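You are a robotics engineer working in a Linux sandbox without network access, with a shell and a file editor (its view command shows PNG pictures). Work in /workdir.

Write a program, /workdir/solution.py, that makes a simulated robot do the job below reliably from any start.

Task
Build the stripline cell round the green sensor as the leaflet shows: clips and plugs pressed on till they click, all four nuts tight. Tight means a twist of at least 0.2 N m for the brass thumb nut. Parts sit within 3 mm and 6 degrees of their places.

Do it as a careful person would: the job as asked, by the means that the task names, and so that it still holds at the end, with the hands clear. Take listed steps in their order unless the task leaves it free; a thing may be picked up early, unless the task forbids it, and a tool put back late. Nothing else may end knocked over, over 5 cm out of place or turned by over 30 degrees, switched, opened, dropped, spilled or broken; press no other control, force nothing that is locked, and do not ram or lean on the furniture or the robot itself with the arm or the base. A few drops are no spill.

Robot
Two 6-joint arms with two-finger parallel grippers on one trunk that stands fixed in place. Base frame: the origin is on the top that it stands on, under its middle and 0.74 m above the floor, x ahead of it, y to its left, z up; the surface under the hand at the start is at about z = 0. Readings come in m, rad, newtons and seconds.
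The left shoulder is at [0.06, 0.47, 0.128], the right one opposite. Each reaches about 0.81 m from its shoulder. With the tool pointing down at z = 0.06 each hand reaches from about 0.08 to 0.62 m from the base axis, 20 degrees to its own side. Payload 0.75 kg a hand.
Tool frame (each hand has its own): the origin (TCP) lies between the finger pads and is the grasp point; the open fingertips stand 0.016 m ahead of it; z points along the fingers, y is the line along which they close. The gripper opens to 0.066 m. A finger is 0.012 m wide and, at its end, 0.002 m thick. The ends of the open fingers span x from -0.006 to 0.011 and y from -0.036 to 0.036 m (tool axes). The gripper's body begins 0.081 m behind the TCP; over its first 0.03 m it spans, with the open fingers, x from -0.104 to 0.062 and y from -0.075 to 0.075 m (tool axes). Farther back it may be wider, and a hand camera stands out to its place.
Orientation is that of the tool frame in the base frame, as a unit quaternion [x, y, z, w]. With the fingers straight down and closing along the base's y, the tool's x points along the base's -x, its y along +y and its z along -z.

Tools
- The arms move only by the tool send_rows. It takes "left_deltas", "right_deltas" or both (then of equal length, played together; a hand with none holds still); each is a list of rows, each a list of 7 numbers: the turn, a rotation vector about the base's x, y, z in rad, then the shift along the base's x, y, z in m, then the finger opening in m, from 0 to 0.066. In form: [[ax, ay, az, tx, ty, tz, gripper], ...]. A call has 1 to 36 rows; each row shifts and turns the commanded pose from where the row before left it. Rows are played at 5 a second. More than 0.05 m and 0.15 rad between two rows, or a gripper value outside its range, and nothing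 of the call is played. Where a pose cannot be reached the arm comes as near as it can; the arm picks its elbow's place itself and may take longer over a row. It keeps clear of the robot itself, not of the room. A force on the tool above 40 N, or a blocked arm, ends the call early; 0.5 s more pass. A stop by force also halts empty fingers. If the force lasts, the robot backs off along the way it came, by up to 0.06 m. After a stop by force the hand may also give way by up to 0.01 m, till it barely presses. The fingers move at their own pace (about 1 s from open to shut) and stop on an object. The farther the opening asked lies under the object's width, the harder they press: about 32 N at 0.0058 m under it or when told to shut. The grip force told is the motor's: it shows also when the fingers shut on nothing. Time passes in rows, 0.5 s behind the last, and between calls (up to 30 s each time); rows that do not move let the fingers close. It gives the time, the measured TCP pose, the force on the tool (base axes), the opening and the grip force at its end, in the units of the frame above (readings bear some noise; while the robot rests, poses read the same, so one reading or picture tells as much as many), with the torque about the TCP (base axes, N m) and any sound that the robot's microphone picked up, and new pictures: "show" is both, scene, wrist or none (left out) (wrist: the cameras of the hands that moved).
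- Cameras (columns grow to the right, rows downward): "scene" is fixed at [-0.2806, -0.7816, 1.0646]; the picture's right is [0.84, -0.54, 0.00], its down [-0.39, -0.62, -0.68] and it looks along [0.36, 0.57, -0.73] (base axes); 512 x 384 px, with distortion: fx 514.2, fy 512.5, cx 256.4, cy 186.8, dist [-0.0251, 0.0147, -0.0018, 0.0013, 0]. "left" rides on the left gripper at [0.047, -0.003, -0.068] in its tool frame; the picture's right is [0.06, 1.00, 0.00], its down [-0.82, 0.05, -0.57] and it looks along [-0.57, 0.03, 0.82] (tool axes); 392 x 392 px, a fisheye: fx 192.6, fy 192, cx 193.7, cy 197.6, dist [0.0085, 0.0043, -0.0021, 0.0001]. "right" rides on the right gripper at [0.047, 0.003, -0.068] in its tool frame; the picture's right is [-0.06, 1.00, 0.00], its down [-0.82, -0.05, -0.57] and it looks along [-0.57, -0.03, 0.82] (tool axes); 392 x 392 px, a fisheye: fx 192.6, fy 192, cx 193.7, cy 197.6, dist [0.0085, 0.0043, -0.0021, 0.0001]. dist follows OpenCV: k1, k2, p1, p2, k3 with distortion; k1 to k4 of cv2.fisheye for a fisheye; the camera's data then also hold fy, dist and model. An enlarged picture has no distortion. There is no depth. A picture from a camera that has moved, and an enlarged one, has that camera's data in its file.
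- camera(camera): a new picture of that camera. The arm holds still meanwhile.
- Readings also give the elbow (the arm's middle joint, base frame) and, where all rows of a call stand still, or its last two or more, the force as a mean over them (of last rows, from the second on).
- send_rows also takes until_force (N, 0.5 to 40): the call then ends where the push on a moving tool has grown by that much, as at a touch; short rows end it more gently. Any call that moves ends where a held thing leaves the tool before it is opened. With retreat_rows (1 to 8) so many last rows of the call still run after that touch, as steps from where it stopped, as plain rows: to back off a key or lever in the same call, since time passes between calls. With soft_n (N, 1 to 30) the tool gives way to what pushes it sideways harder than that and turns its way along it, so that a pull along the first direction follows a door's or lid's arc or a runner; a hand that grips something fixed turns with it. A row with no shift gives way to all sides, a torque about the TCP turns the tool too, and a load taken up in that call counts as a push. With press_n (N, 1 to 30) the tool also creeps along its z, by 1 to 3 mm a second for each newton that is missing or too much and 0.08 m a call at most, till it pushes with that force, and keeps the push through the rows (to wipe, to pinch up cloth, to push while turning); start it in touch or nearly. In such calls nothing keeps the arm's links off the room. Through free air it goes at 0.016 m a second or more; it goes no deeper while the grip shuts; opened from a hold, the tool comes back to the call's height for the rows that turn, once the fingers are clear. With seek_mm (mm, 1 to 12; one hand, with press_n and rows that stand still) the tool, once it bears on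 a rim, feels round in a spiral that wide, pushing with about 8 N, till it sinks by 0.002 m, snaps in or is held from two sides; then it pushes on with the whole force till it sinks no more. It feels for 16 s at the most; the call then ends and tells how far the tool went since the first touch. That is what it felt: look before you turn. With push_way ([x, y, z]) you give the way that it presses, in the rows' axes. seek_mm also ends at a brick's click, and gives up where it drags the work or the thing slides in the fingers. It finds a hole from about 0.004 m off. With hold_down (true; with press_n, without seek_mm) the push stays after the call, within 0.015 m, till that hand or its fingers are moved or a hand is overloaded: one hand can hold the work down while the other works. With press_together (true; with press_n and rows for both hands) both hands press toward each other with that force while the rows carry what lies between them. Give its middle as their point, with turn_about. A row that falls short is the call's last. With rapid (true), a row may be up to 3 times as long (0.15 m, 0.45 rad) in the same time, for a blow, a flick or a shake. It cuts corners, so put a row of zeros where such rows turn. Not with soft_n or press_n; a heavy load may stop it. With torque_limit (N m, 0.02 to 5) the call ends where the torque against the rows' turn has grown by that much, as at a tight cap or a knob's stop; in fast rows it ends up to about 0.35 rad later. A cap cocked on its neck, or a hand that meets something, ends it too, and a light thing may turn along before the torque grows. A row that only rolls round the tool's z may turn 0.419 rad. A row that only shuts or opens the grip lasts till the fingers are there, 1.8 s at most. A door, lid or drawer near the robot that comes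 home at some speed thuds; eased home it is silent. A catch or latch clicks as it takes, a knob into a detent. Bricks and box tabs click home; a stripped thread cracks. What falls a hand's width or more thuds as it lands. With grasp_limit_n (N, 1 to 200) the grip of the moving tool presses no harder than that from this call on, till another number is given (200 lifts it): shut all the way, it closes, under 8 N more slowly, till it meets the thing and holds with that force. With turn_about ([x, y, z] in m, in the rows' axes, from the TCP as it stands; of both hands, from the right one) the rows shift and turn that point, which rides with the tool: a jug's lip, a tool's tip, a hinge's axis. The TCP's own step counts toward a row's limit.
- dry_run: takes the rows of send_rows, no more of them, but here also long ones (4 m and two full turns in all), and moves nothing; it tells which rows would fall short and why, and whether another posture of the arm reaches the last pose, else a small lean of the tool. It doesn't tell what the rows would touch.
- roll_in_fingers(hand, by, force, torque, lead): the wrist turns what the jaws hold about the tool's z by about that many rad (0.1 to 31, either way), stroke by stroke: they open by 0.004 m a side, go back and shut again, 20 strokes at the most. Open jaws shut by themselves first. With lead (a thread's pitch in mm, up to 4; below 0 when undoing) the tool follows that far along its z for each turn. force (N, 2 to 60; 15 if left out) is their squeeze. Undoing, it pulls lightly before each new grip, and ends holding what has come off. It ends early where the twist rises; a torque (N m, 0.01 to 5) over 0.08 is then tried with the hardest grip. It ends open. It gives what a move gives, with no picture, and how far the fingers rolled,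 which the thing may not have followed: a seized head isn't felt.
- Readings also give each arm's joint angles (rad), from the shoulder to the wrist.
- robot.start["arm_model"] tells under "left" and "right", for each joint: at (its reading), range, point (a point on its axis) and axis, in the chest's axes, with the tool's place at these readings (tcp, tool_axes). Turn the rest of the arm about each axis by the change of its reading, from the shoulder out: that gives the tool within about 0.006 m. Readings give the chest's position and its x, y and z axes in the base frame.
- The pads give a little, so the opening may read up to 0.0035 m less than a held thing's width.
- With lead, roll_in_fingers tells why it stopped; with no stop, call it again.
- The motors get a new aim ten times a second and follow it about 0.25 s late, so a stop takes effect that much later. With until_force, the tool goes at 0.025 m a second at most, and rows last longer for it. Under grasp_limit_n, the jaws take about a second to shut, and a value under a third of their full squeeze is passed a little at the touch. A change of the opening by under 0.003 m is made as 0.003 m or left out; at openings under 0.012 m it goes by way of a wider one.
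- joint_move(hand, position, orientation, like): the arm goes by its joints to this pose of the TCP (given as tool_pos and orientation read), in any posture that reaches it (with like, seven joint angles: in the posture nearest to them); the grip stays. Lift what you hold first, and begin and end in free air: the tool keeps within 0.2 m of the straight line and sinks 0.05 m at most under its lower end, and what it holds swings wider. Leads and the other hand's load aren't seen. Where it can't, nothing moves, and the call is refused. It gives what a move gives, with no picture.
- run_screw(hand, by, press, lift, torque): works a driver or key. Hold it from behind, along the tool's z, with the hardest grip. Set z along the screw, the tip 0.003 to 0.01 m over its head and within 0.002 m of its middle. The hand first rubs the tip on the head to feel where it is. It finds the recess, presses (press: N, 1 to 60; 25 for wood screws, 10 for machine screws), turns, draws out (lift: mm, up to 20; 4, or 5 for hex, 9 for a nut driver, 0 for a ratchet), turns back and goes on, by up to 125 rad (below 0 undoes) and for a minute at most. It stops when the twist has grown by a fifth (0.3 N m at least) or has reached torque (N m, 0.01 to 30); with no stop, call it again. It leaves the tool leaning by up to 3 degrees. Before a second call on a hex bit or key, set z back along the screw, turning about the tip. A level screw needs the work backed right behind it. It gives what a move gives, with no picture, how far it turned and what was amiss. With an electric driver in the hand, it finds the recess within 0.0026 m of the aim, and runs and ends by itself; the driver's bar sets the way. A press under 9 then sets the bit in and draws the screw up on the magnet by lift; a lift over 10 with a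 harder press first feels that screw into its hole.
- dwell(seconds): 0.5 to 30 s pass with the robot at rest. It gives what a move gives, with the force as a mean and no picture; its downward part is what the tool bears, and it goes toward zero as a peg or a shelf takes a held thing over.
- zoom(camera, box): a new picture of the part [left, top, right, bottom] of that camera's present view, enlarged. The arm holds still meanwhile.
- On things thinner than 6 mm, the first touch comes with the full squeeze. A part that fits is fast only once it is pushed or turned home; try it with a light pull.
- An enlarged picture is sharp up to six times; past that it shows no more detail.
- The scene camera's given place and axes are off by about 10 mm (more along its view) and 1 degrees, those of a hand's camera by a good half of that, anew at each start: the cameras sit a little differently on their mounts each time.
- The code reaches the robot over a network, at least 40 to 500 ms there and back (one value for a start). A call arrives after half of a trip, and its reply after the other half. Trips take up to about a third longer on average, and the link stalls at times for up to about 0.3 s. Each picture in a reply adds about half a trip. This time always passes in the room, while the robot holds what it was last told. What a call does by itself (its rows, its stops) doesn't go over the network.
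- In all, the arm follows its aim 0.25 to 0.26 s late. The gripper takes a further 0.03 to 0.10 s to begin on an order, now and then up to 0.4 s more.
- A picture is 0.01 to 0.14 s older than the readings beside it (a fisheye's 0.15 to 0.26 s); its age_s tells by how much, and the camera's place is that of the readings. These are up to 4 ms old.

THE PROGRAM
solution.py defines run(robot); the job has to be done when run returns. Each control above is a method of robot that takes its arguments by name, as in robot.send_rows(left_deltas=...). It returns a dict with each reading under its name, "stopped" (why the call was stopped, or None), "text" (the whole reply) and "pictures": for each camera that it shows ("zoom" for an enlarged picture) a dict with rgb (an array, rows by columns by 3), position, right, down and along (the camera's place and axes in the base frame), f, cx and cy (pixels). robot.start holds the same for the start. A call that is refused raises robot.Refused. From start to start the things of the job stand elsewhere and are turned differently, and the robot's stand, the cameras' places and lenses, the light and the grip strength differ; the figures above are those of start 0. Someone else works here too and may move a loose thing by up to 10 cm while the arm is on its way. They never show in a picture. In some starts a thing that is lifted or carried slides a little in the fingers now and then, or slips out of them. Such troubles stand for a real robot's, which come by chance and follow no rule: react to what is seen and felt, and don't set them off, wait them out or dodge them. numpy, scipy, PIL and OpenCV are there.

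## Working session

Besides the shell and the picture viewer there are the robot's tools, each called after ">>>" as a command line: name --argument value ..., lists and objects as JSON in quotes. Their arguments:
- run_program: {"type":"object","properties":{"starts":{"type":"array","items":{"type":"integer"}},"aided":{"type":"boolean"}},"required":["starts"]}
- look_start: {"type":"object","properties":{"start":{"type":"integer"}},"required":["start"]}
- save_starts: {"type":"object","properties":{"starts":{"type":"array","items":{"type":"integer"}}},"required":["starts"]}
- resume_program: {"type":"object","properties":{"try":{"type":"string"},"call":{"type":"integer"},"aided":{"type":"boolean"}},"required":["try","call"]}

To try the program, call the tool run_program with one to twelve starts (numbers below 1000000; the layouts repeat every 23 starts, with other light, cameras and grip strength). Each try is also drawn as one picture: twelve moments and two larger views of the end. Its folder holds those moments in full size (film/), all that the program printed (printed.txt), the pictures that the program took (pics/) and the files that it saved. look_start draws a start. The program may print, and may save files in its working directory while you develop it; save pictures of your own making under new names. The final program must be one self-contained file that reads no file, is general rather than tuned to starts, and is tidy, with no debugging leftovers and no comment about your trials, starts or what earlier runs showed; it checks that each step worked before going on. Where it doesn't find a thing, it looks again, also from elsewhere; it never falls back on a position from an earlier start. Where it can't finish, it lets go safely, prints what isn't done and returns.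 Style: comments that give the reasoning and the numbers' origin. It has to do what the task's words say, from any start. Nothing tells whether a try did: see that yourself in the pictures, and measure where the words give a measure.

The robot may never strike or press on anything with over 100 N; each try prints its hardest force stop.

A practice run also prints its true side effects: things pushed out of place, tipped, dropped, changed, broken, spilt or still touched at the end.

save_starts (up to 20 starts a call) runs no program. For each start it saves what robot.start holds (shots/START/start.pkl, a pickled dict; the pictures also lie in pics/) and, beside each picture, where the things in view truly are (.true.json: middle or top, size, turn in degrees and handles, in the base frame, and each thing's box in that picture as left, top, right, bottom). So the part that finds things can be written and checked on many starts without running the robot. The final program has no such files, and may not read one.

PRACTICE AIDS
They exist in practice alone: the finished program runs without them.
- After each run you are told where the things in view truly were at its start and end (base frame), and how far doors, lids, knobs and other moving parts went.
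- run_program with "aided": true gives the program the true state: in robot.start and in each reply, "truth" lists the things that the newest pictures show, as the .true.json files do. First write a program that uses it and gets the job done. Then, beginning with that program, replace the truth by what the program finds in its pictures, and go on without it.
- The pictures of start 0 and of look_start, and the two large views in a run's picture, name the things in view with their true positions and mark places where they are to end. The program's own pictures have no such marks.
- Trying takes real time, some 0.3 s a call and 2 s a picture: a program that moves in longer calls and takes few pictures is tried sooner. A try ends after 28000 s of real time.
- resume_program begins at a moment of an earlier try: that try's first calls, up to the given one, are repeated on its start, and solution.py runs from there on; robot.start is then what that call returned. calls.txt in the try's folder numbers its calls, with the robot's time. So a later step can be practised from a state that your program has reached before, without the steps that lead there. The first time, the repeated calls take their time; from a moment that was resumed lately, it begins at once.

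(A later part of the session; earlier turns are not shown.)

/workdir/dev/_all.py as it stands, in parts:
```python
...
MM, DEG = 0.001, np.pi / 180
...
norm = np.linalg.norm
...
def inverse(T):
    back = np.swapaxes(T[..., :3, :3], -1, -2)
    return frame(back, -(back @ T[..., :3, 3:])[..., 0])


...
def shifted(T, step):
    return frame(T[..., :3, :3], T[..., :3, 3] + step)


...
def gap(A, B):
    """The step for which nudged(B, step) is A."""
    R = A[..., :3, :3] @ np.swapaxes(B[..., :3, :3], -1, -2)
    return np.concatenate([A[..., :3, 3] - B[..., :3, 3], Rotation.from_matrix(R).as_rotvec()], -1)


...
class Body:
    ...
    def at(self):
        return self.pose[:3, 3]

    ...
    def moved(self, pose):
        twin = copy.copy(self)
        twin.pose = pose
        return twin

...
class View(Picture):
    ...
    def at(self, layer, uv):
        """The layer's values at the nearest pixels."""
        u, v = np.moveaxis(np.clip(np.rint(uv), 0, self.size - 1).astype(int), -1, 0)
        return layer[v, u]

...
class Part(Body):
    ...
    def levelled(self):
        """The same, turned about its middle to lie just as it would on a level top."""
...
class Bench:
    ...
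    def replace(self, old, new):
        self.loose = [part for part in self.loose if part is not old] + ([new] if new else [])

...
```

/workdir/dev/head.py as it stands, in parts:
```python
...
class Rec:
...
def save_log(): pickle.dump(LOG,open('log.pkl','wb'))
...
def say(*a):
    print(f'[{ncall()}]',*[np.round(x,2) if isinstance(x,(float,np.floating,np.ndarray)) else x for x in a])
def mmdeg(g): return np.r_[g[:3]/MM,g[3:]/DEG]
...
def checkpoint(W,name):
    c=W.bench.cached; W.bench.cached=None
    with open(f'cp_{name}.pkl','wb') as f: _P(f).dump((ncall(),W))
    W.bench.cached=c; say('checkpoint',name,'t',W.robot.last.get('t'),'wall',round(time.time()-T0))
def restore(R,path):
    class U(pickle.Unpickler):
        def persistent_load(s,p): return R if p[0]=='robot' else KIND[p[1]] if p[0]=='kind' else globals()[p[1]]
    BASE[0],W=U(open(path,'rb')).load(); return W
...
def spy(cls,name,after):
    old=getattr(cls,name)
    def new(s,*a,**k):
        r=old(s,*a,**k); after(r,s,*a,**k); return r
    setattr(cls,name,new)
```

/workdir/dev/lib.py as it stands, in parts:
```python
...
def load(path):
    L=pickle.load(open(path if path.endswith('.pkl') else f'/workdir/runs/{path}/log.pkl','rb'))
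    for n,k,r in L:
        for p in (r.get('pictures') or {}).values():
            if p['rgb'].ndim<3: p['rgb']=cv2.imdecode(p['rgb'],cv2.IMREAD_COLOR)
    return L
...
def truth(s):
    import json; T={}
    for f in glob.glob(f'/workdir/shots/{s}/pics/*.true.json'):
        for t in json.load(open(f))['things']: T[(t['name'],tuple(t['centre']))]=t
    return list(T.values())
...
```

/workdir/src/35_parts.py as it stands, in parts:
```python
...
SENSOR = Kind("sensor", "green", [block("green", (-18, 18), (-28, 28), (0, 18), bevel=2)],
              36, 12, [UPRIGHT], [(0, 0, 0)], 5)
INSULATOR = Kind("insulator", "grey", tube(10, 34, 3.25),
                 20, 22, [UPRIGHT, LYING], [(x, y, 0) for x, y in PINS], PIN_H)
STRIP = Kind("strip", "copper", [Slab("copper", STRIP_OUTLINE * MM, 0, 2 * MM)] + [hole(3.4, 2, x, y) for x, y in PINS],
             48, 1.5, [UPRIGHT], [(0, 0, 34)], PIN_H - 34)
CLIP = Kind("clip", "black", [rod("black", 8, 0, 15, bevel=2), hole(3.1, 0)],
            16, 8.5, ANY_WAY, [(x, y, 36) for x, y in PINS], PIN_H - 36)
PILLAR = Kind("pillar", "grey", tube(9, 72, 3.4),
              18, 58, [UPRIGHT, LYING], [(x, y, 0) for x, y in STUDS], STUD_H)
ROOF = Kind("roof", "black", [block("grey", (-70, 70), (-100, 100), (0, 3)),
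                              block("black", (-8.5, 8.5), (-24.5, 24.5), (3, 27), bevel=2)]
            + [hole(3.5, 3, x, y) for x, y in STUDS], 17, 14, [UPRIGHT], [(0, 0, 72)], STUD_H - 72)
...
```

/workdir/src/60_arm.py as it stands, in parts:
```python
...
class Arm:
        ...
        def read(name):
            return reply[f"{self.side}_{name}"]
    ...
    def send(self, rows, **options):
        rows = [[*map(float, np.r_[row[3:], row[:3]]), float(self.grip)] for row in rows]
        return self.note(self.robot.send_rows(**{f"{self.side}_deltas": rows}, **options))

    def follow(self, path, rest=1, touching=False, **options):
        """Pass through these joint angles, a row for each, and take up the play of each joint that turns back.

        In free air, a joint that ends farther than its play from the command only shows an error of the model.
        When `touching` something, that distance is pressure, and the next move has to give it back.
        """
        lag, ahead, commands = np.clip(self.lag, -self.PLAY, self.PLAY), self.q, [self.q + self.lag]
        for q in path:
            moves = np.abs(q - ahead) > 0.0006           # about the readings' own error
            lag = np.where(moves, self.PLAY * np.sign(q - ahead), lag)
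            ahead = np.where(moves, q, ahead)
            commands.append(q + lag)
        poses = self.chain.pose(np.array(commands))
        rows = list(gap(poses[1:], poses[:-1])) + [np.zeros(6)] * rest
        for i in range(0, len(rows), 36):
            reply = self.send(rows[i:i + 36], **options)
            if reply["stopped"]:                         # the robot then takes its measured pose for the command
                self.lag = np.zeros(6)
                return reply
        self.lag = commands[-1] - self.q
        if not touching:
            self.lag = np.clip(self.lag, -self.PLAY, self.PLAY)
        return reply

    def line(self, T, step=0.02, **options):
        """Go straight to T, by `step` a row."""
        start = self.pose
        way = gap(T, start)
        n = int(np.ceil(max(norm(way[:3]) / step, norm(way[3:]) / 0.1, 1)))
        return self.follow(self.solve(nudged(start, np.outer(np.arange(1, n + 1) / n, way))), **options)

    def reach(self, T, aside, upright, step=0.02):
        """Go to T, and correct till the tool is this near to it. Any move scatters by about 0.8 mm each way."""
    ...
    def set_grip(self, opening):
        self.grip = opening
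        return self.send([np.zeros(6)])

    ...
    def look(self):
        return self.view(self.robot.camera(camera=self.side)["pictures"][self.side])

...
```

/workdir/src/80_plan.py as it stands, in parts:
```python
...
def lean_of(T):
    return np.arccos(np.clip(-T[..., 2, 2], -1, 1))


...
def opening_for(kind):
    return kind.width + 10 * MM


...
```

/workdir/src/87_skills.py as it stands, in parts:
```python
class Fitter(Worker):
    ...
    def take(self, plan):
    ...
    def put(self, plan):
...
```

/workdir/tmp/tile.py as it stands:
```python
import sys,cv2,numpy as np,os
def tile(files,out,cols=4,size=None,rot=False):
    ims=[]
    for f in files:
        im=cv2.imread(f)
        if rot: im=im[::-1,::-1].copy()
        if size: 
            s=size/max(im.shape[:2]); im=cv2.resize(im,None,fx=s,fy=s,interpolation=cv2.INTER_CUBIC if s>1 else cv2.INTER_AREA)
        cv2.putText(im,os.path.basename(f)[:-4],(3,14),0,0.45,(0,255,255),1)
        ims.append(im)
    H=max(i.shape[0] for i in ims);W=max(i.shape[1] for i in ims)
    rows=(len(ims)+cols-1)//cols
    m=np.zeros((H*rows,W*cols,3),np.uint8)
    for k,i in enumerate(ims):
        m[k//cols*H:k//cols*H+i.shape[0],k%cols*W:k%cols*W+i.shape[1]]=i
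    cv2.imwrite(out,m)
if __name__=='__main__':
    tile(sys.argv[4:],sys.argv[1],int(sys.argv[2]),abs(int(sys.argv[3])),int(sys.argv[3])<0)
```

```bash
cd /workdir && cat src/80_plan.py src/85_job.py src/87_skills.py dev/head.py dev/m1.py dev/lib.py dev/mk.py
```

```text
# ---------------------------------------------------------------------------------------------
# Choosing grips and ways

PAD = np.array([3, 0, 11]) * MM                          # where the pads, which toe in, bear on a part
SPINS = frame(about(Z, np.arange(24) * 15 * DEG))
HALF_TURNS = SPINS[::12]
STEEPEST = 56 * DEG                                      # farther from upright, the hand's cameras meet the bench


def lean_of(T):
    return np.arccos(np.clip(-T[..., 2, 2], -1, 1))


def grip_on(kind, tilt):
    """The tool's pose in the part's frame: closing across it, and tilted about that line from above its top."""
    across = about(Z, 0 if kind.round else np.pi / 2)
    pad = PAD * [kind is not NUT, 1, 1]                  # a nut is turned about the tool's own axis
    return frame(across @ about(Y, np.pi + tilt), Z * kind.hold) @ frame(p=-pad)


def opening_for(kind):
    return kind.width + 10 * MM


def pose_costs(arm, poses, relief, opening, rise):
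    """How awkward each tool pose is, coming down from `rise` above it (inf: it can't be done)."""
    q = arm.bent.solve(np.stack([poses, shifted(poses, Z * rise)]))
    room = arm.room(q).min(0)
    costs = np.full(len(poses), np.inf)
    chosen = np.flatnonzero((room > 0) & (lean_of(poses) < STEEPEST))
    chosen = chosen[relief.clears(arm.link_points(q[0, chosen]), 0.05, 0.04)]
    slim, bulky = (apply(poses[chosen], points) for points in hand_points(opening))
    for aside, penalty in ((2, 2.0), (4, 0.8), (8, 0.25), (14, 0)):
        clear = relief.clears(slim, aside * MM, 1 * MM) & relief.clears(bulky, (aside + 6) * MM, (4 + aside) * MM)
        chosen, slim, bulky = chosen[clear], slim[clear], bulky[clear]
        costs[chosen] = penalty
    return costs + 1.5 * lean_of(poses) ** 2 + 1.5 * np.maximum(0.25 - room, 0) + 0.04 * np.abs(q[0, :, 5] - q[0, :, 0])


class Plan:
    """An arm takes the part, spun about its own axis by `spin`, with the tool at `grip`, and brings it to `goal`."""

    def __init__(self, cost, arm, part, spin, grip, goal):
        self.cost, self.arm, self.part, self.spin, self.grip, self.goal = cost, arm, part, spin, grip, goal

    @property
    def pick(self):
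        return (self.part.levelled() if self.part.kind.round else self.part).pose @ self.spin @ self.grip


def ways_to_take(arms, part, relief):
    """For each arm and tilt of the grip, the best way to take the part, as plans without a goal."""
    kind, ways = part.kind, []
    if kind.round:
        part = part.levelled()
    spins = SPINS if kind.round and part.rest is not LYING else HALF_TURNS
    for tilt in (np.arange(-140, 141, 10) if kind.round else np.arange(-30, 31, 10)) * DEG:
        poses = part.pose @ spins @ grip_on(kind, tilt)
        if lean_of(poses).min() > STEEPEST:
            continue
        if kind is not STRIP:                            # only the strip, on its rest, can be reached round
            lowest = apply(poses, FINGER[0][:3])[..., 2].min(1)
            poses = shifted(poses, np.outer(np.maximum(part.bottom + 2.2 * MM - lowest, 0), Z))
        for arm in arms:
            costs = pose_costs(arm, poses, relief, opening_for(kind), 0.05)
            best = costs.argmin()
            if np.isfinite(costs[best]):
                ways.append(Plan(costs[best], arm, part, spins[best], inverse(part.pose @ spins[best]) @ poses[best], None))
    return sorted(ways, key=lambda way: way.cost)


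def best_plan(ways, goals, relief, rise):
    """The best of these ways that also brings the part to one of the goals, or None."""
    best = None
    for way in ways:
        if best and way.cost > best.cost:
            break
        costs = way.cost + pose_costs(way.arm, goals @ way.grip, relief, opening_for(way.part.kind), rise)
        if costs.min() < (best.cost if best else np.inf):
            best = Plan(costs.min(), way.arm, way.part, way.spin, way.grip, goals[costs.argmin()])
    return best


def route(arm, goal, relief, load):
    """Joint angles that lead to the tool pose `goal`: straight up, across and straight down. None if there are none."""
    points = np.vstack([*hand_points(max(arm.grip, arm.width)), load])
    points = points[np.unique(points // 0.008, axis=0, return_index=True)[1]]

    tightest = min(-0.1, arm.room(arm.q) - 0.02)

    def clear(q, margin):
        return (arm.room(q) > tightest) & relief.clears(apply(arm.bent.pose(q), points), margin, margin) \
            & relief.clears(arm.link_points(q), 0.04 + margin, 0.03 + margin)

    def ladder(T):
        q = arm.solve(shifted(T, np.outer(np.arange(12) * 0.02, Z)))
        return q[:1 + np.cumprod(arm.room(q[1:]) > 0).sum()]

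    def detours(a, b):
        yield []
        middle = (a + b) / 2
        for radius, height in ((0.35, 0.2), (0.45, 0.2), (0.3, 0.26), (0.22, 0.18)):
            spot = arm.chain.shoulder * [1, 1, 0] + about(Z, middle[0] * arm.chain.senses[0]) @ [radius, 0, height]
            yield [np.r_[arm.solve(frame(pointing(0), spot))[:5], middle[5]]]

    up, down = ladder(arm.pose), ladder(goal)
    for margin in (0.024, 0.014, 0.008):
        free_up, free_down = (np.flatnonzero(clear(steps, margin)) for steps in (up, down))
        paths = []
        for higher in range(0, 9, 2) if len(free_up) and len(free_down) else ():
            i, j = (free[min(higher, len(free) - 1)] for free in (free_up, free_down))
            paths += [(i, j, arm.joint_path([up[i], *via, down[j]])) for via in detours(up[i], down[j])]
        for i, j, across in sorted(paths, key=lambda path: path[0] + path[1] + len(path[2])):
            if clear(np.linspace(np.vstack([up[i], across[:-1]]), across, 3)[1:].reshape(-1, 6), margin).all():
                # The arm cuts corners, so it waits a row at each.
                return np.vstack([up[1:i + 1], up[i:i + 1][:i], across, down[:j + 1][::-1][:j and None]])
    return None


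# ---------------------------------------------------------------------------------------------
# The job

class Trouble(Exception):
    """A step went wrong in a way that a new look and a new try may put right."""


class Worker:
    """Both arms at the bench: getting about and looking."""

    def __init__(self, robot):
        self.robot = robot
        self.arms = [Arm(robot, side) for side in ("left", "right")]
        self.plate = Body(PLATE, flat(0.25, 0, PLATE_TOP))      # straight ahead, until it has been seen
        self.calibration = Calibration(self.arms, self.plate)
        self.bench = Bench(self.plate)
        self.parked = set()

    def travel(self, arm, goal, but=(), rest=1):
        """Bring the tool to `goal` through free air, with the other arm out of the way."""
        for other in self.arms:
            if other is not arm:
                self.park(other)
        self.parked.discard(arm)
        self.go(arm, goal, but, rest)

    def go(self, arm, goal, but=(), rest=1):
        load = apply(arm.held.pose, arm.held.kind.points) if arm.held else np.zeros((0, 3))
        arm.trim = frame()
        path = route(arm, goal, self.bench.relief(but), load)
        if path is None:
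            raise Trouble(f"no free way for the {arm.side} arm")
        stopped = arm.follow(path, rest)["stopped"]
        if stopped:
            raise Trouble(f"the {arm.side} arm stopped on its way: {stopped}")

    def park(self, arm):
        if arm not in self.parked:
            self.go(arm, frame(pointing(0), [0.38, arm.sign * 0.44, 0.24]), rest=0)
            self.parked.add(arm)

    def look_from(self, arm, tool):
        """A view from this tool pose, or None if the arm can't get there."""
        if arm.room(arm.solve(tool)) < 0:
            return None
        self.travel(arm, tool)
        return arm.look()

    def calibrate(self, arm):
        """Learn the arm's errors, and the plate's place, from views of the plate in five unlike postures."""
        def sight(spot, distance, yaw, lean):
            axes = pointing(arm.sign * yaw * DEG, np.array([arm.sign * lean[0], lean[1], 0]) * DEG)
            view = self.look_from(arm, arm.gaze(apply(self.plate.pose, spot * [1, arm.sign, 1]), distance, axes))
            found = view and sight_plate(view, self.plate)
            if found:
                self.calibration.add(arm, view.q, *found)
                self.calibration.solve(free_plate=True)
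                view.tool = found[0] @ inverse(view.mount)
                views.append((view, inverse(self.plate.pose) @ view.tool))
                self.bench.set_easel(self.plate.pose @ flat(0.29, 0, -PLATE_TOP))
            return found
        views = []
        if not any(sight(np.array([x, y, 0]), 0.28, 0, (0, 0)) for y in (0.03, 0.1, -0.04) for x in (0, -0.08, 0.08)):
            raise Trouble("the base plate is nowhere to be seen")
        for y, yaw, lean in ((0.02, -50, (-20, 0)), (0.03, 60, (-10, 15)), (0.05, 0, (-10, -25)), (0.05, -110, (0, 0))):
            sight(np.array([0, y, 0]), 0.22, yaw, lean)
        return views

    def get_bearings(self):
        """Find the plate, the easel and the large parts."""
        views = []
        for view, tool in [pair for arm in self.arms[::-1] for pair in self.calibrate(arm)]:
            view.tool = self.plate.pose @ tool
            views.append(view)
        foot = find_leaflet(views, self.plate)
        if foot is None:
            raise Trouble("the easel is not to be seen, so it could not be kept clear of")
        self.bench.set_easel(foot)
        for view in views:
            self.bench.search(view, None, [ROOF, STRIP])
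        return views

    def survey(self, arm, kinds):
        """Look over this arm's half of the bench, from near the easel to behind the arm's foot."""
        front = self.bench.easel[0].at[0]
        for x, y, z, lean in ((front - 0.19, 0.22, 0.22, -15), (0.3, 0.22, 0.22, 0), (0.16, 0.19, 0.2, 20)):
            view = self.look_from(arm, frame(pointing(0, Y * lean * DEG), [x, arm.sign * y, z]))
            if view:
                self.bench.search(view, arm.zoom, kinds)
                yield view


class Fitter(Worker):
    """Taking parts up and putting them on."""

    def seats(self, kind):
        """The poses in which a part of this kind could be built in next, each with the number of its seat."""
        spins = SPINS if kind.round else HALF_TURNS
        return [(i, self.plate.pose @ seat @ spins) for i, seat in enumerate(kind.seats)
                if not any(part.kind is kind and part.seat == i for part in self.bench.built)]

    def plan(self, parts):
        best = None
        for part in parts:
            relief = self.bench.relief([part])
            ways = ways_to_take(self.arms, part, relief)
            for seat, goals in self.seats(part.kind):
                plan = best_plan(ways, goals, relief, part.kind.entry + 0.03)
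                if plan and (not best or plan.cost < best.cost):
                    best, plan.seat = plan, seat
        return best

    def examine(self, arm, part):
        """The loose part as it lies now, from above it."""
        view = arm.look()
        others = self.bench.bodies([part])
        part = settle([view], part, others, 5 * MM)
        if not part.kind.large:
            part = settle([arm.zoom(view, part.middle + 1.3 * part.radius * AROUND)], part, others, 2 * MM)
        return part

    def take(self, plan):
        arm, kind = plan.arm, plan.part.kind
        arm.grip = opening_for(kind)
        self.travel(arm, shifted(plan.pick, Z * 0.045))
        part = self.examine(arm, plan.part)
        self.bench.replace(plan.part, part)
        plan.part = part
        arm.reach(shifted(plan.pick, Z * 0.02), 2.5 * MM, 5 * MM)
        arm.reach(plan.pick, 1.5 * MM, 1.2 * MM, 0.01)
        arm.set_grip(0)
        arm.held = part.moved(inverse(arm.pose) @ part.pose @ plan.spin)
        self.bench.replace(part, None)
        arm.line(shifted(arm.pose, Z * 0.045), 0.012)

    def check_hold(self, arm, view):
        """Measure how the part sits in the fingers."""
        held = arm.held.moved(view.tool @ arm.held.pose)
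        views = [view] if held.kind.large else [arm.zoom(view, held.corners)]
        axes = np.kron(np.eye(2), view.tool[:3, :3])
        prior = axes @ certainty(3 * MM, 0.7 * MM, 3 * MM, 1 * DEG, 6 * DEG, 1 * DEG) @ axes.T
        held, _, trust = fit_body(views, held, [], prior, 3 * MM)
        arm.held = held.moved(inverse(view.tool) @ held.pose)
        arm.held.trust = trust * colour_match(views[0], held, [])[0]

    def take_aim(self, arm, view, spot):
        """Trim the arm's model so that it agrees with the plate as seen from here."""
        views = [view, arm.zoom(view, spot + 0.025 * AROUND)]
        held = [arm.held.moved(view.tool @ arm.held.pose)] if arm.held else []
        _, trust = fit_camera(views, [self.plate], held + self.bench.built, (3 * MM, 0.01), 12)
        arm.trim = view.tool @ inverse(arm.bent.pose(view.q))
        return trust

    def put(self, plan):
        arm, kind = plan.arm, plan.part.kind

        def above(height):
            return shifted(plan.goal, Z * height) @ inverse(arm.held.pose)
        self.travel(arm, above(kind.entry + 0.03))
        view = arm.look()
        self.check_hold(arm, view)
        self.take_aim(arm, view, plan.goal[:3, 3] + Z * kind.entry)
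        arm.reach(above(kind.entry + 0.005), 0.9 * MM, 3 * MM, 0.01)
        return above

# ---- dev harness
import pickle, time, sys, traceback, os, json, glob
np.set_printoptions(precision=2,suppress=True,linewidth=170)
LOG=[]; BASE=[0]; T0=time.time()
KIND={k.name:k for k in STEPS+[HOLDER]}
NAMES={'green sensor':SENSOR,'white insulator':INSULATOR,'copper strip':STRIP,'contact clip':CLIP,'pillar':PILLAR,'cell roof':ROOF,'brass thumb nut':NUT,'blue attenuator':BLUE_PLUG,'red load':RED_PLUG}
def _pack(r):
    r=dict(r)
    if r.get('pictures'):
        r['pictures']={c:{**p,'rgb':cv2.imencode('.png',p['rgb'],[cv2.IMWRITE_PNG_COMPRESSION,1])[1]} for c,p in r['pictures'].items()}
    return r
class Rec:
    def __init__(s,robot):
        s.r=robot; s.start=robot.start; s.Refused=robot.Refused; LOG.append(('start',{},_pack(robot.start))); s.last=robot.start
    def __getattr__(s,n):
        def f(**k):
            t=time.time()
            try: r=getattr(s.r,n)(**k)
            except s.Refused as e:
                LOG.append((n,k,{'refused':str(e)})); raise
            r['wall']=time.time()-t; LOG.append((n,k,_pack(r)))
            if 't' in r: s.last=r
            return r
        return f
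def save_log(): pickle.dump(LOG,open('log.pkl','wb'))
def ncall(): return BASE[0]+len(LOG)-1
def say(*a):
    print(f'[{ncall()}]',*[np.round(x,2) if isinstance(x,(float,np.floating,np.ndarray)) else x for x in a])
def mmdeg(g): return np.r_[g[:3]/MM,g[3:]/DEG]
class _P(pickle.Pickler):
    def persistent_id(s,o):
        if isinstance(o,Rec): return ('robot',)
        if isinstance(o,Kind): return ('kind',o.name)
        if isinstance(o,type) and o.__name__ in globals() and globals()[o.__name__] is o and o.__module__==Rec.__module__: return ('class',o.__name__)
    def reducer_override(s,o):
        if type(o).__module__==Rec.__module__ and not isinstance(o,type) and hasattr(o,'__dict__') and not callable(o): return (object.__new__,(type(o),),o.__dict__)
        return NotImplemented
def checkpoint(W,name):
    c=W.bench.cached; W.bench.cached=None
    with open(f'cp_{name}.pkl','wb') as f: _P(f).dump((ncall(),W))
    W.bench.cached=c; say('checkpoint',name,'t',W.robot.last.get('t'),'wall',round(time.time()-T0))
def restore(R,path):
    class U(pickle.Unpickler):
        def persistent_load(s,p): return R if p[0]=='robot' else KIND[p[1]] if p[0]=='kind' else globals()[p[1]]
    BASE[0],W=U(open(path,'rb')).load(); return W
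def truth_parts(s):
    T={}
    for f in glob.glob(f'/workdir/shots/{s}/pics/*.true.json'):
        for t in json.load(open(f))['things']: T[(t['name'],tuple(t['centre']))]=t
    return list(T.values())
def spy(cls,name,after):
    old=getattr(cls,name)
    def new(s,*a,**k):
        r=old(s,*a,**k); after(r,s,*a,**k); return r
    setattr(cls,name,new)
def tell(r):
    t=r['text'].split('\n'); return ' | '.join(x for x in t if not x.startswith(('left','right','chest','t:')))[:400]
spy(Arm,'send',lambda r,a,*x,**k:tell(r) and say('   ',tell(r)))
def run(robot):
    R=Rec(robot)
    try:
        W=Fitter(R); V=W.get_bearings(); W.bench.loose=[]
        for t in truth_parts(1):
            k=NAMES[t['name']]; W.bench.loose.append(Part(k,flat(0,0,0,(t['yaw']+90)*DEG)).set_on(np.r_[t['centre'][:2],t['foot_top_z'][0]]))
        for v in V: W.bench.map_floor(v)
        for n,kind in enumerate((SENSOR,INSULATOR,INSULATOR,STRIP,CLIP,CLIP,PILLAR,PILLAR,PILLAR,PILLAR,ROOF)):
            checkpoint(W,n)
            plan=W.plan([p for p in W.bench.loose if p.kind is kind]); a=plan.arm; old=plan.part
            say(kind.name,a.side,plan.cost,lean_of(plan.pick)/DEG,lean_of(plan.goal@plan.grip)/DEG)
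            W.take(plan); say(' seen',mmdeg(gap(plan.part.pose,old.pose)),plan.part.trust,'w',a.width*1000); h=a.held.pose
            above=W.put(plan); say(' held',mmdeg(gap(a.held.pose,h)),a.held.trust,'trim',mmdeg(gap(a.pose,a.bent.pose(a.q))))
            def where(tag): g=mmdeg(gap(a.pose@a.held.pose,plan.goal)); say('  ',tag,g,'F',a.force); return g[2]*MM
            for i in range(4):
                where('over'); a.line(above(max(kind.entry-0.008,-0.003)),0.004,touching=True)
                if where('in')<kind.entry-0.0025: break
                a.reach(above(kind.entry+0.004),0.9*MM,3*MM)
            if kind is CLIP:
                a.send([np.zeros(6)]*8,press_n=28,push_way=[0,0,-1]); a.lag*=0; where('pressed')
            else:
                if kind.entry>0.02: a.line(above(0.006),0.01); where('low')
                a.line(above(-0.003),0.004,touching=True); where('down')
            a.look(); a.set_grip(opening_for(kind)); p=a.held.moved(plan.goal); p.seat=plan.seat; W.bench.built.append(p); a.held=None
            a.line(shifted(a.pose,Z*0.04)); a.look()
        checkpoint(W,'b')
    finally: save_log()
import glob,pickle,sys,os
_src=''.join(open(f).read() for f in sorted(glob.glob('/workdir/src/*.py')))
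open('/workdir/dev/_all.py','w').write(_src)
from _all import *
np.set_printoptions(precision=4,suppress=True,linewidth=170)
def views(path):
    L=pickle.load(open(path,'rb')); out=[]; last=None
    for n,k,r in L:
        if 'left_tool_pos' in r: last=r
        if n in('camera','zoom'):
            for c,p in r['pictures'].items(): out.append((k['camera'],n,p,last))
    return out
def draw(pic,tr,trust=None,s=3,im=None):
    if im is None: im=cv2.resize(pic.rgb,None,fx=s,fy=s,interpolation=cv2.INTER_CUBIC)
    for i,uv in enumerate(tr.uv):
        c=(255,255,0) if trust is None else ((0,255,0) if trust[i]>0.5 else (255,0,0))
        cv2.circle(im,tuple(np.round(((uv+0.5)*s-0.5)*16).astype(int)),16,c,-1,cv2.LINE_AA,4)
    return im
def mont(ims,out,cols):
    H=max(i.shape[0] for i in ims);W=max(i.shape[1] for i in ims); rows=(len(ims)+cols-1)//cols
    m=np.zeros((H*rows,W*cols,3),np.uint8)
    for k,i in enumerate(ims): m[k//cols*H:k//cols*H+i.shape[0],k%cols*W:k%cols*W+i.shape[1]]=i
    cv2.imwrite(out,m[:,:,::-1])
def load(path):
    L=pickle.load(open(path if path.endswith('.pkl') else f'/workdir/runs/{path}/log.pkl','rb'))
    for n,k,r in L:
        for p in (r.get('pictures') or {}).values():
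            if p['rgb'].ndim<3: p['rgb']=cv2.imdecode(p['rgb'],cv2.IMREAD_COLOR)
    return L
class Fake:
    def __init__(s,start): s.start=start
class Shot(View):
    def __init__(s,data,camera,tool=None,width=None):
        Picture.__init__(s,data); s.camera=camera; s.tool=tool; s.width=width; s.hidden=np.zeros(s.rgb.shape[:2],bool)
def state(run): return pickle.load(open(f'/workdir/runs/{run}/state.pkl','rb'))
def picof(L,i): return list(L[i][2]['pictures'].values())[0]
def big(rgb,s,gamma=1): return cv2.resize((255*(rgb/255.)**gamma).astype(np.uint8),None,fx=s,fy=s,interpolation=cv2.INTER_CUBIC)
def dots(im,uv,s,c=(255,255,0),r=1):
    for u in uv:
        if np.all(np.abs(u)<5000): cv2.circle(im,tuple(np.round(((u+0.5)*s-0.5)*16).astype(int)),int(16*r),c,-1,cv2.LINE_AA,4)
    return im
def seg(im,uv,s,c=(255,255,0)):
    cv2.polylines(im,[np.round(((np.clip(uv,-3000,3000)+0.5)*s-0.5)*16).astype(np.int32)],False,c,1,cv2.LINE_AA,4)
def label(im,t): cv2.putText(im,str(t),(3,14),0,0.5,(255,255,0),1); return im
class Shot(View):
    def __init__(s,data,tool,mount,width,table_hue):
        Picture.__init__(s,data); s.tool=tool; s.mount=mount; s.table_hue=table_hue; s.fingers=fingers(round(2*width/MM)/2)
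def outline(v,bodies,im,s,c=(255,255,0),others=None):
    for b in bodies: dots(im,Outline(v,[b],others,pitch=3).uv,s,c,0.8)
    return im
NAMES={'green sensor':SENSOR,'white insulator':INSULATOR,'copper strip':STRIP,'contact clip':CLIP,'pillar':PILLAR,'cell roof':ROOF,'brass thumb nut':NUT,'blue attenuator':BLUE_PLUG,'red load':RED_PLUG}
def truth(s):
    import json; T={}
    for f in glob.glob(f'/workdir/shots/{s}/pics/*.true.json'):
        for t in json.load(open(f))['things']: T[(t['name'],tuple(t['centre']))]=t
    return list(T.values())
KIND={k.name:k for k in STEPS+[HOLDER]}
def nearest_truth(T,name,mid): return min([norm(mid[:2]-t['centre'][:2]) for t in T if NAMES[t['name']].name==name]+[1])
def scatter(x,y,title='',size=(260,330),c=None,lines=False):
    x,y=np.asarray(x,float),np.asarray(y,float); W,H=size; im=np.full((H,W,3),255,np.uint8)
    def sc(v,n):
        lo,hi=v.min(),v.max(); sp=(hi-lo) or 1; st=10**np.floor(np.log10(sp/2)); st*=5 if sp/st>15 else 2 if sp/st>7 else 1
        return (lambda u:(25+(u-lo)/sp*(n-40))),np.arange(np.ceil(lo/st),np.floor(hi/st)+1)*st
    fx,tx=sc(x,W); fy,ty=sc(y,H)
    for t in tx: cv2.line(im,(int(fx(t)),0),(int(fx(t)),H),(220,220,220)); cv2.putText(im,f'{t:g}',(int(fx(t))-8,H-3),0,0.35,(0,0,0))
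    for t in ty: cv2.line(im,(0,int(H-fy(t))),(W,int(H-fy(t))),(220,220,220)); cv2.putText(im,f'{t:g}',(0,int(H-fy(t))),0,0.35,(0,0,0))
    c=np.arange(len(x)) if c is None else np.asarray(c,float); cols=cv2.applyColorMap(np.uint8(255*(c-c.min())/(np.ptp(c) or 1))[:,None],cv2.COLORMAP_TURBO)[:,0,::-1]
    for a,b,k in zip(x,y,cols): cv2.circle(im,(int(fx(a)),int(H-fy(b))),2,k.tolist(),-1)
    cv2.putText(im,title,(40,12),0,0.45,(0,0,0)); return im
import glob,sys
src=''.join(open(f).read() for f in sorted(glob.glob('/workdir/src/*.py')))
if len(sys.argv)>1:
    src+=open('/workdir/dev/head.py').read()+''.join(open(f'/workdir/dev/{n}.py').read() for n in sys.argv[1:])
open('/workdir/solution.py','w').write(src); compile(src,'s','exec'); print(len(src.splitlines()),'lines')
```

View /workdir/start0/pics/000_scene.png

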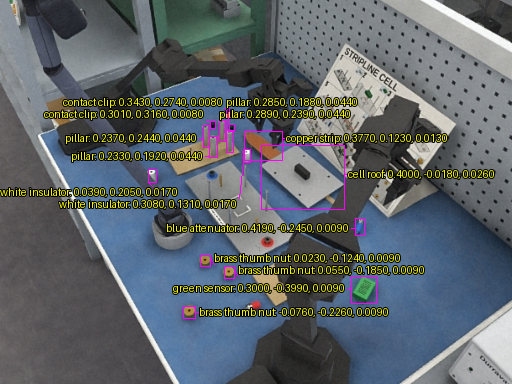

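```bash
cd /workdir && ls runs/022_start1 runs/022_start1/pics | head -90 | tr '\n' ' '; sed -n 60,85p runs/022_start1/calls.txt | cut -c1-120; cat runs/022_start1/printed.txt | cut -c1-200 | head -50
```

```text
runs/022_start1: calls.txt cp_0.pkl cp_1.pkl cp_2.pkl film film.png log.pkl pics printed.txt solution.py  runs/022_start1/pics: 000_left.json 000_left.png 000_right.json 000_right.png 000_scene.json 000_scene.png 004_right.json 004_right.png 006_right.json 006_right.png 009_right.json 009_right.png 011_right.json 011_right.png 014_right.json 014_right.png 018_left.json 018_left.png 020_left.json 020_left.png 023_left.json 023_left.png 025_left.json 025_left.png 028_left.json 028_left.png 032_right.json 032_right.png 033_zoom.json 033_zoom.png 041_right.json 041_right.png 042_zoom.json 042_zoom.png 043_zoom.json 043_zoom.png 051_right.json 051_right.png 054_right.json 054_right.png 058_left.json 058_left.png 059_zoom.json 059_zoom.png 069_left.json 069_left.png 070_zoom.json 070_zoom.png 071_zoom.json 071_zoom.png 079_left.json 079_left.png 082_left.json 082_left.png 085_left.json 085_left.png 086_zoom.json 086_zoom.png 097_left.json 097_left.png 098_zoom.json 098_zoom.png 099_zoom.json 099_zoom.png 107_left.json 107_left.png 60 106.5 s send_rows
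61 107.5 s send_rows
62 109.0 s send_rows
63 110.6 s send_rows
64 112.0 s send_rows
65 112.1 s camera
66 113.1 s send_rows
67 114.5 s send_rows
68 114.6 s camera
69 118.7 s send_rows
70 118.8 s camera
71 119.0 s zoom
72 120.3 s send_rows
73 121.7 s send_rows
74 122.7 s send_rows
75 123.6 s send_rows
76 124.8 s send_rows
77 126.4 s send_rows
78 134.3 s send_rows
79 135.8 s send_rows
80 135.9 s camera
81 136.0 s zoom
82 136.2 s zoom
83 137.7 s send_rows
84 138.9 s send_rows
85 139.9 s send_rows
[22] checkpoint 0 t 51.2 wall 57
[22] sensor right 0.32 0.0 0.0
[30]  seen [-1.26 -3.62  0.85  0.55  0.51  0.27] 0.75 w 34.9
[38]  held [-0.62 -0.99  0.39  0.71 -1.01 -0.18] 0.59 trim [ 0.16 -1.02  1.02  0.05  0.52  0.38]
[38]    over [-0.32 -0.12  5.46 -0.18  0.34  0.01] F [ 6.2 11.4 -1.6]
[39]    in [ 0.13  0.54  0.95  0.51 -0.11 -0.18] F [2.1 3.3 8.5]
[40]    down [ 0.24  0.53  0.95  0.52 -0.1  -0.11] F [-3.1 -7.3  4.7]
[44] checkpoint 1 t 84.7 wall 96
[44] insulator left 0.25 0.0 0.0
[54]  seen [-5.91 -2.63  2.17  0.11 -0.12  0.01] 0.79 w 18.1
[61]  held [-0.33 -0.39  0.11  0.23 -0.05  0.  ] 0.48 trim [-0.48 -0.31 -0.71 -0.05  0.07 -0.01]
[61]    over [-0.27  0.47 48.09  0.23  0.14 -0.04] F [ 3.5 -6.8 -2.7]
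[62]    in [ 0.25 -0.14 37.81 -0.48 -0.28 -0.05] F [ 0.5 -1.4  3.8]
[63]    low [ 0.06 -0.17  7.78 -0.65 -0.38  0.5 ] F [ 1.7 -1.9  3.1]
[64]    down [-0.03  0.15  0.53 -0.15 -0.09  0.26] F [-2.4  5.   7.3]
[68] checkpoint 2 t 114.5 wall 134
[68] insulator left 0.79 20.0 20.0
[77]  seen [ 0.34  9.73  3.34  0.14 -0.09  0.02] 0.0 w 0.0
[85]  held [-5.89 -0.64  0.26 -0.36 -4.03 -0.16] 0.07 trim [0.15 0.32 0.04 0.22 0.33 0.06]
[85]    over [ 0.31 -0.94 52.19 -0.41 -0.45  0.27] F [  4.1 -15.    0.4]
[86]    in [-1.8   0.19 40.13 -0.41 -0.03  0.05] F [ 1.1 -3.1  2.7]
[87]    low [ 2.84 -2.87 23.5  -1.93 -0.83  0.2 ] F [ 0.7 -1.9  9.2]
[88]    down [ 4.36 -5.78 20.81 -2.49 -1.28  0.09] F [-1.5  9.9 20.3]
Traceback (most recent call last):
  File "solution.py", line 1671, in run
    a.line(shifted(a.pose,Z*0.04)); a.look()
    ~~~~~~^^^^^^^^^^^^^^^^^^^^^^^^
  File "solution.py", line 895, in line
    return self.follow(self.solve(nudged(start, np.outer(np.arange(1, n + 1) / n, way))), **options)
           ~~~~~~~~~~~^^^^^^^^^^^^^^^^^^^^^^^^^^^^^^^^^^^^^^^^^^^^^^^^^^^^^^^^^^^^^^^^^^^^^^^^^^^^^^
  File "solution.py", line 881, in follow
    reply = self.send(rows[i:i + 36], **options)
  File "solution.py", line 1642, in new
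    r=old(s,*a,**k); after(r,s,*a,**k); return r
  File "solution.py", line 864, in send
    return self.note(self.robot.send_rows(**{f"{self.side}_deltas": rows}, **options))
                     ~~~~~~~~~~~~~~~~~~~~^^^^^^^^^^^^^^^^^^^^^^^^^^^^^^^^^^^^^^^^^^^^
  File "solution.py", line 1606, in f
    try: r=getattr(s.r,n)(**k)
           ~~~~~~~~~~~~~~^^^^^
Refused: row 1 steps farther than a row can; nothing moved
```

```bash
cd /workdir && python tmp/tile.py tmp/a.png 4 330 runs/022_start1/pics/{058_left,059_zoom,085_left,086_zoom,097_left,098_zoom,099_zoom,107_left}.png
```

```text
(no output)
```

View /workdir/tmp/a.png

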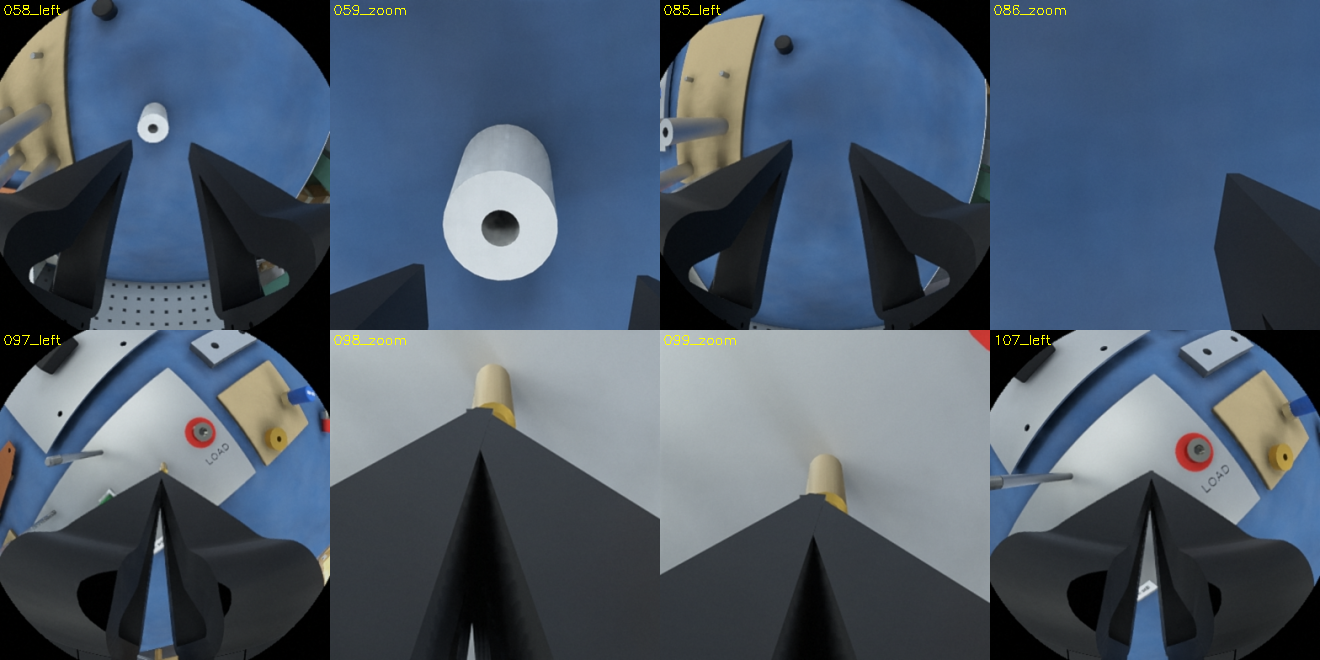

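```bash
cd /workdir/dev && python -c "
from lib import *
for t in sorted(truth(1),key=lambda t:t['name']): print(t['name'],t['centre'],t['foot_top_z'],t['yaw'])
L=load('022_start1')
for i in (51,52,70,71):
    n,k,r=L[i]; print(i,n,[ (c,np.round(p['position'],3)) for c,p in (r.get('pictures') or {}).items()], r.get('left_tool_pos'))
print(L[69][2]['left_tool_pos'],L[74][2]['left_tool_pos'])
"
```

```text
blue attenuator [0.252, -0.276, 0.033] [0.008, 0.057] 53.0
brass thumb nut [0.412, -0.262, 0.009] [0.0, 0.017] -84.0
brass thumb nut [0.347, -0.357, 0.009] [0.0, 0.017] -26.0
brass thumb nut [0.227, -0.226, 0.017] [0.008, 0.025] 180.0
brass thumb nut [0.479, -0.298, 0.009] [0.0, 0.017] -114.0
cell roof [0.469, -0.118, 0.026] [0.012, 0.039] -87.0
contact clip [0.255, 0.304, 0.008] [0.0, 0.015] 100.0
contact clip [0.167, 0.324, 0.008] [0.0, 0.015] 15.0
copper strip [0.457, 0.115, 0.013] [0.012, 0.014] -90.0
green sensor [0.067, -0.294, 0.009] [0.0, 0.018] -16.0
pillar [0.386, 0.239, 0.044] [0.008, 0.08] 175.0
pillar [0.382, 0.187, 0.044] [0.008, 0.08] 175.0
pillar [0.334, 0.243, 0.044] [0.008, 0.08] 175.0
pillar [0.33, 0.191, 0.044] [0.008, 0.08] 175.0
white insulator [0.521, 0.109, 0.017] [0.0, 0.034] 115.0
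white insulator [0.342, 0.344, 0.017] [0.0, 0.034] 37.0
51 send_rows [] [0.3479, 0.34, 0.0553]
52 send_rows [] [0.3454, 0.339, 0.0326]
70 camera [('left', array([0.328, 0.34 , 0.156]))] None
71 zoom [('zoom', array([0.328, 0.34 , 0.156]))] None
[0.3554, 0.3457, 0.0774] [0.3534, 0.3597, 0.0262]
```

View /workdir/runs/022_start1/film.png

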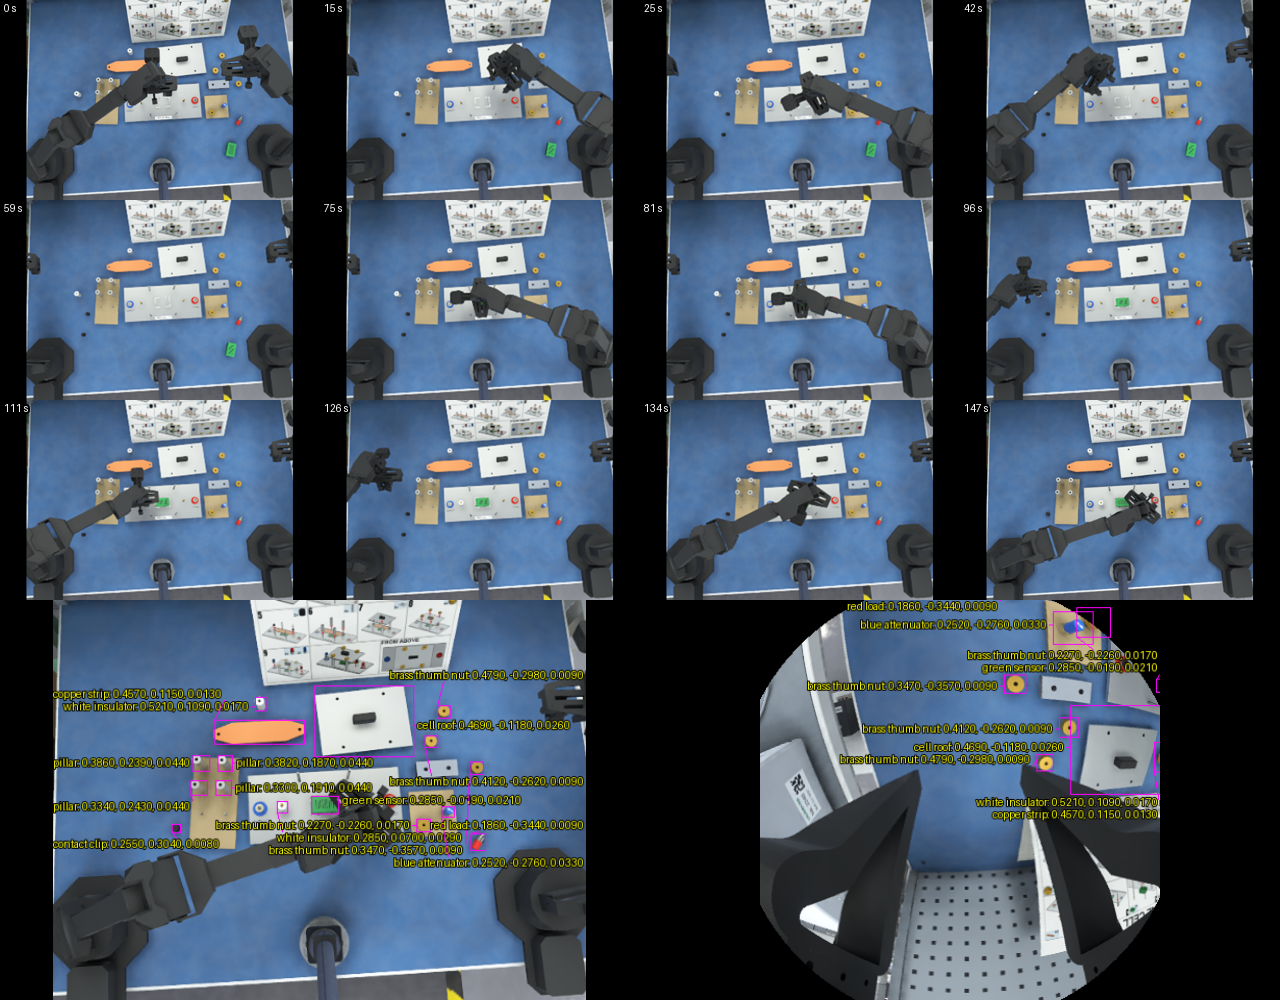

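```bash
cd /workdir && python - <<'E'
import re
def sub(f,a,b):
    s=open(f).read(); assert a in s,(f,a); open(f,'w').write(s.replace(a,b,1))
sub('src/80_plan.py','''    kind, ways = part.kind, []
    if kind.round:
        part = part.levelled()
''','''    kind, ways = part.kind, []
    pose = (part.levelled() if kind.round else part).pose
''')
sub('src/80_plan.py','poses = part.pose @ spins @ grip_on','poses = pose @ spins @ grip_on')
sub('src/80_plan.py','inverse(part.pose @ spins[best])','inverse(pose @ spins[best])')
sub('src/60_arm.py','''        rows = list(gap(poses[1:], poses[:-1])) + [np.zeros(6)] * rest
''','''        rows = []
        for row in list(gap(poses[1:], poses[:-1])) + [np.zeros(6)] * rest:
            pieces = int(max(norm(row[:3]) / 0.048, norm(row[3:]) / 0.145)) + 1
            rows += [row / pieces] * pieces
''')
E
cat >> dev/head.py <<'E'
def tell(r):
    t=r['text'].split('\n'); return ' | '.join(x for x in t if not x.startswith(('left','right','chest','t:')))[:400]
E
cat > dev/m1.py <<'E'
spy(Arm,'send',lambda r,a,*x,**k:tell(r) and say('   ',tell(r)))
def run(robot):
    R=Rec(robot)
    try:
        W=restore(R,'/workdir/runs/022_start1/cp_2.pkl')
        W.bench.loose=[p for p in W.bench.loose if not (p.kind is INSULATOR and p.at[1]>0.3) and p.kind is not SENSOR]
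        for n,kind in list(enumerate((SENSOR,INSULATOR,INSULATOR,STRIP,CLIP,CLIP,PILLAR,PILLAR,PILLAR,PILLAR,ROOF)))[2:]:
            checkpoint(W,n)
            plan=W.plan([p for p in W.bench.loose if p.kind is kind]); a=plan.arm; old=plan.part
            say(kind.name,a.side,plan.cost,lean_of(plan.pick)/DEG,lean_of(plan.goal@plan.grip)/DEG)
            W.take(plan); say(' seen',mmdeg(gap(plan.part.pose,old.pose)),plan.part.trust,'w',a.width*1000); h=a.held.pose
            if a.width<0.005: return
            above=W.put(plan); say(' held',mmdeg(gap(a.held.pose,h)),a.held.trust,'trim',mmdeg(gap(a.pose,a.bent.pose(a.q))))
            def where(tag): g=mmdeg(gap(a.pose@a.held.pose,plan.goal)); say('  ',tag,g,'F',a.force); return g[2]*MM
            for i in range(4):
                where('over'); a.line(above(max(kind.entry-0.008,-0.003)),0.004,touching=True)
                if where('in')<kind.entry-0.0025: break
                a.look(); a.reach(above(kind.entry+0.004),0.9*MM,3*MM)
            else: return
            if kind is CLIP:
                a.send([np.zeros(6)]*8,press_n=28,push_way=[0,0,-1]); a.lag*=0; where('pressed')
            else:
                if kind.entry>0.02: a.line(above(0.006),0.01); where('low')
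                a.line(above(-0.003),0.004,touching=True); where('down')
            a.look(); a.set_grip(opening_for(kind)); p=a.held.moved(plan.goal); p.seat=plan.seat; W.bench.built.append(p); a.held=None
            a.line(shifted(a.pose,Z*0.04)); a.look()
        checkpoint(W,'b')
    finally: save_log()
E
python dev/mk.py m1; ls runs | tail -3
```

```text
1675 lines
020_start1
021_start1
022_start1
```

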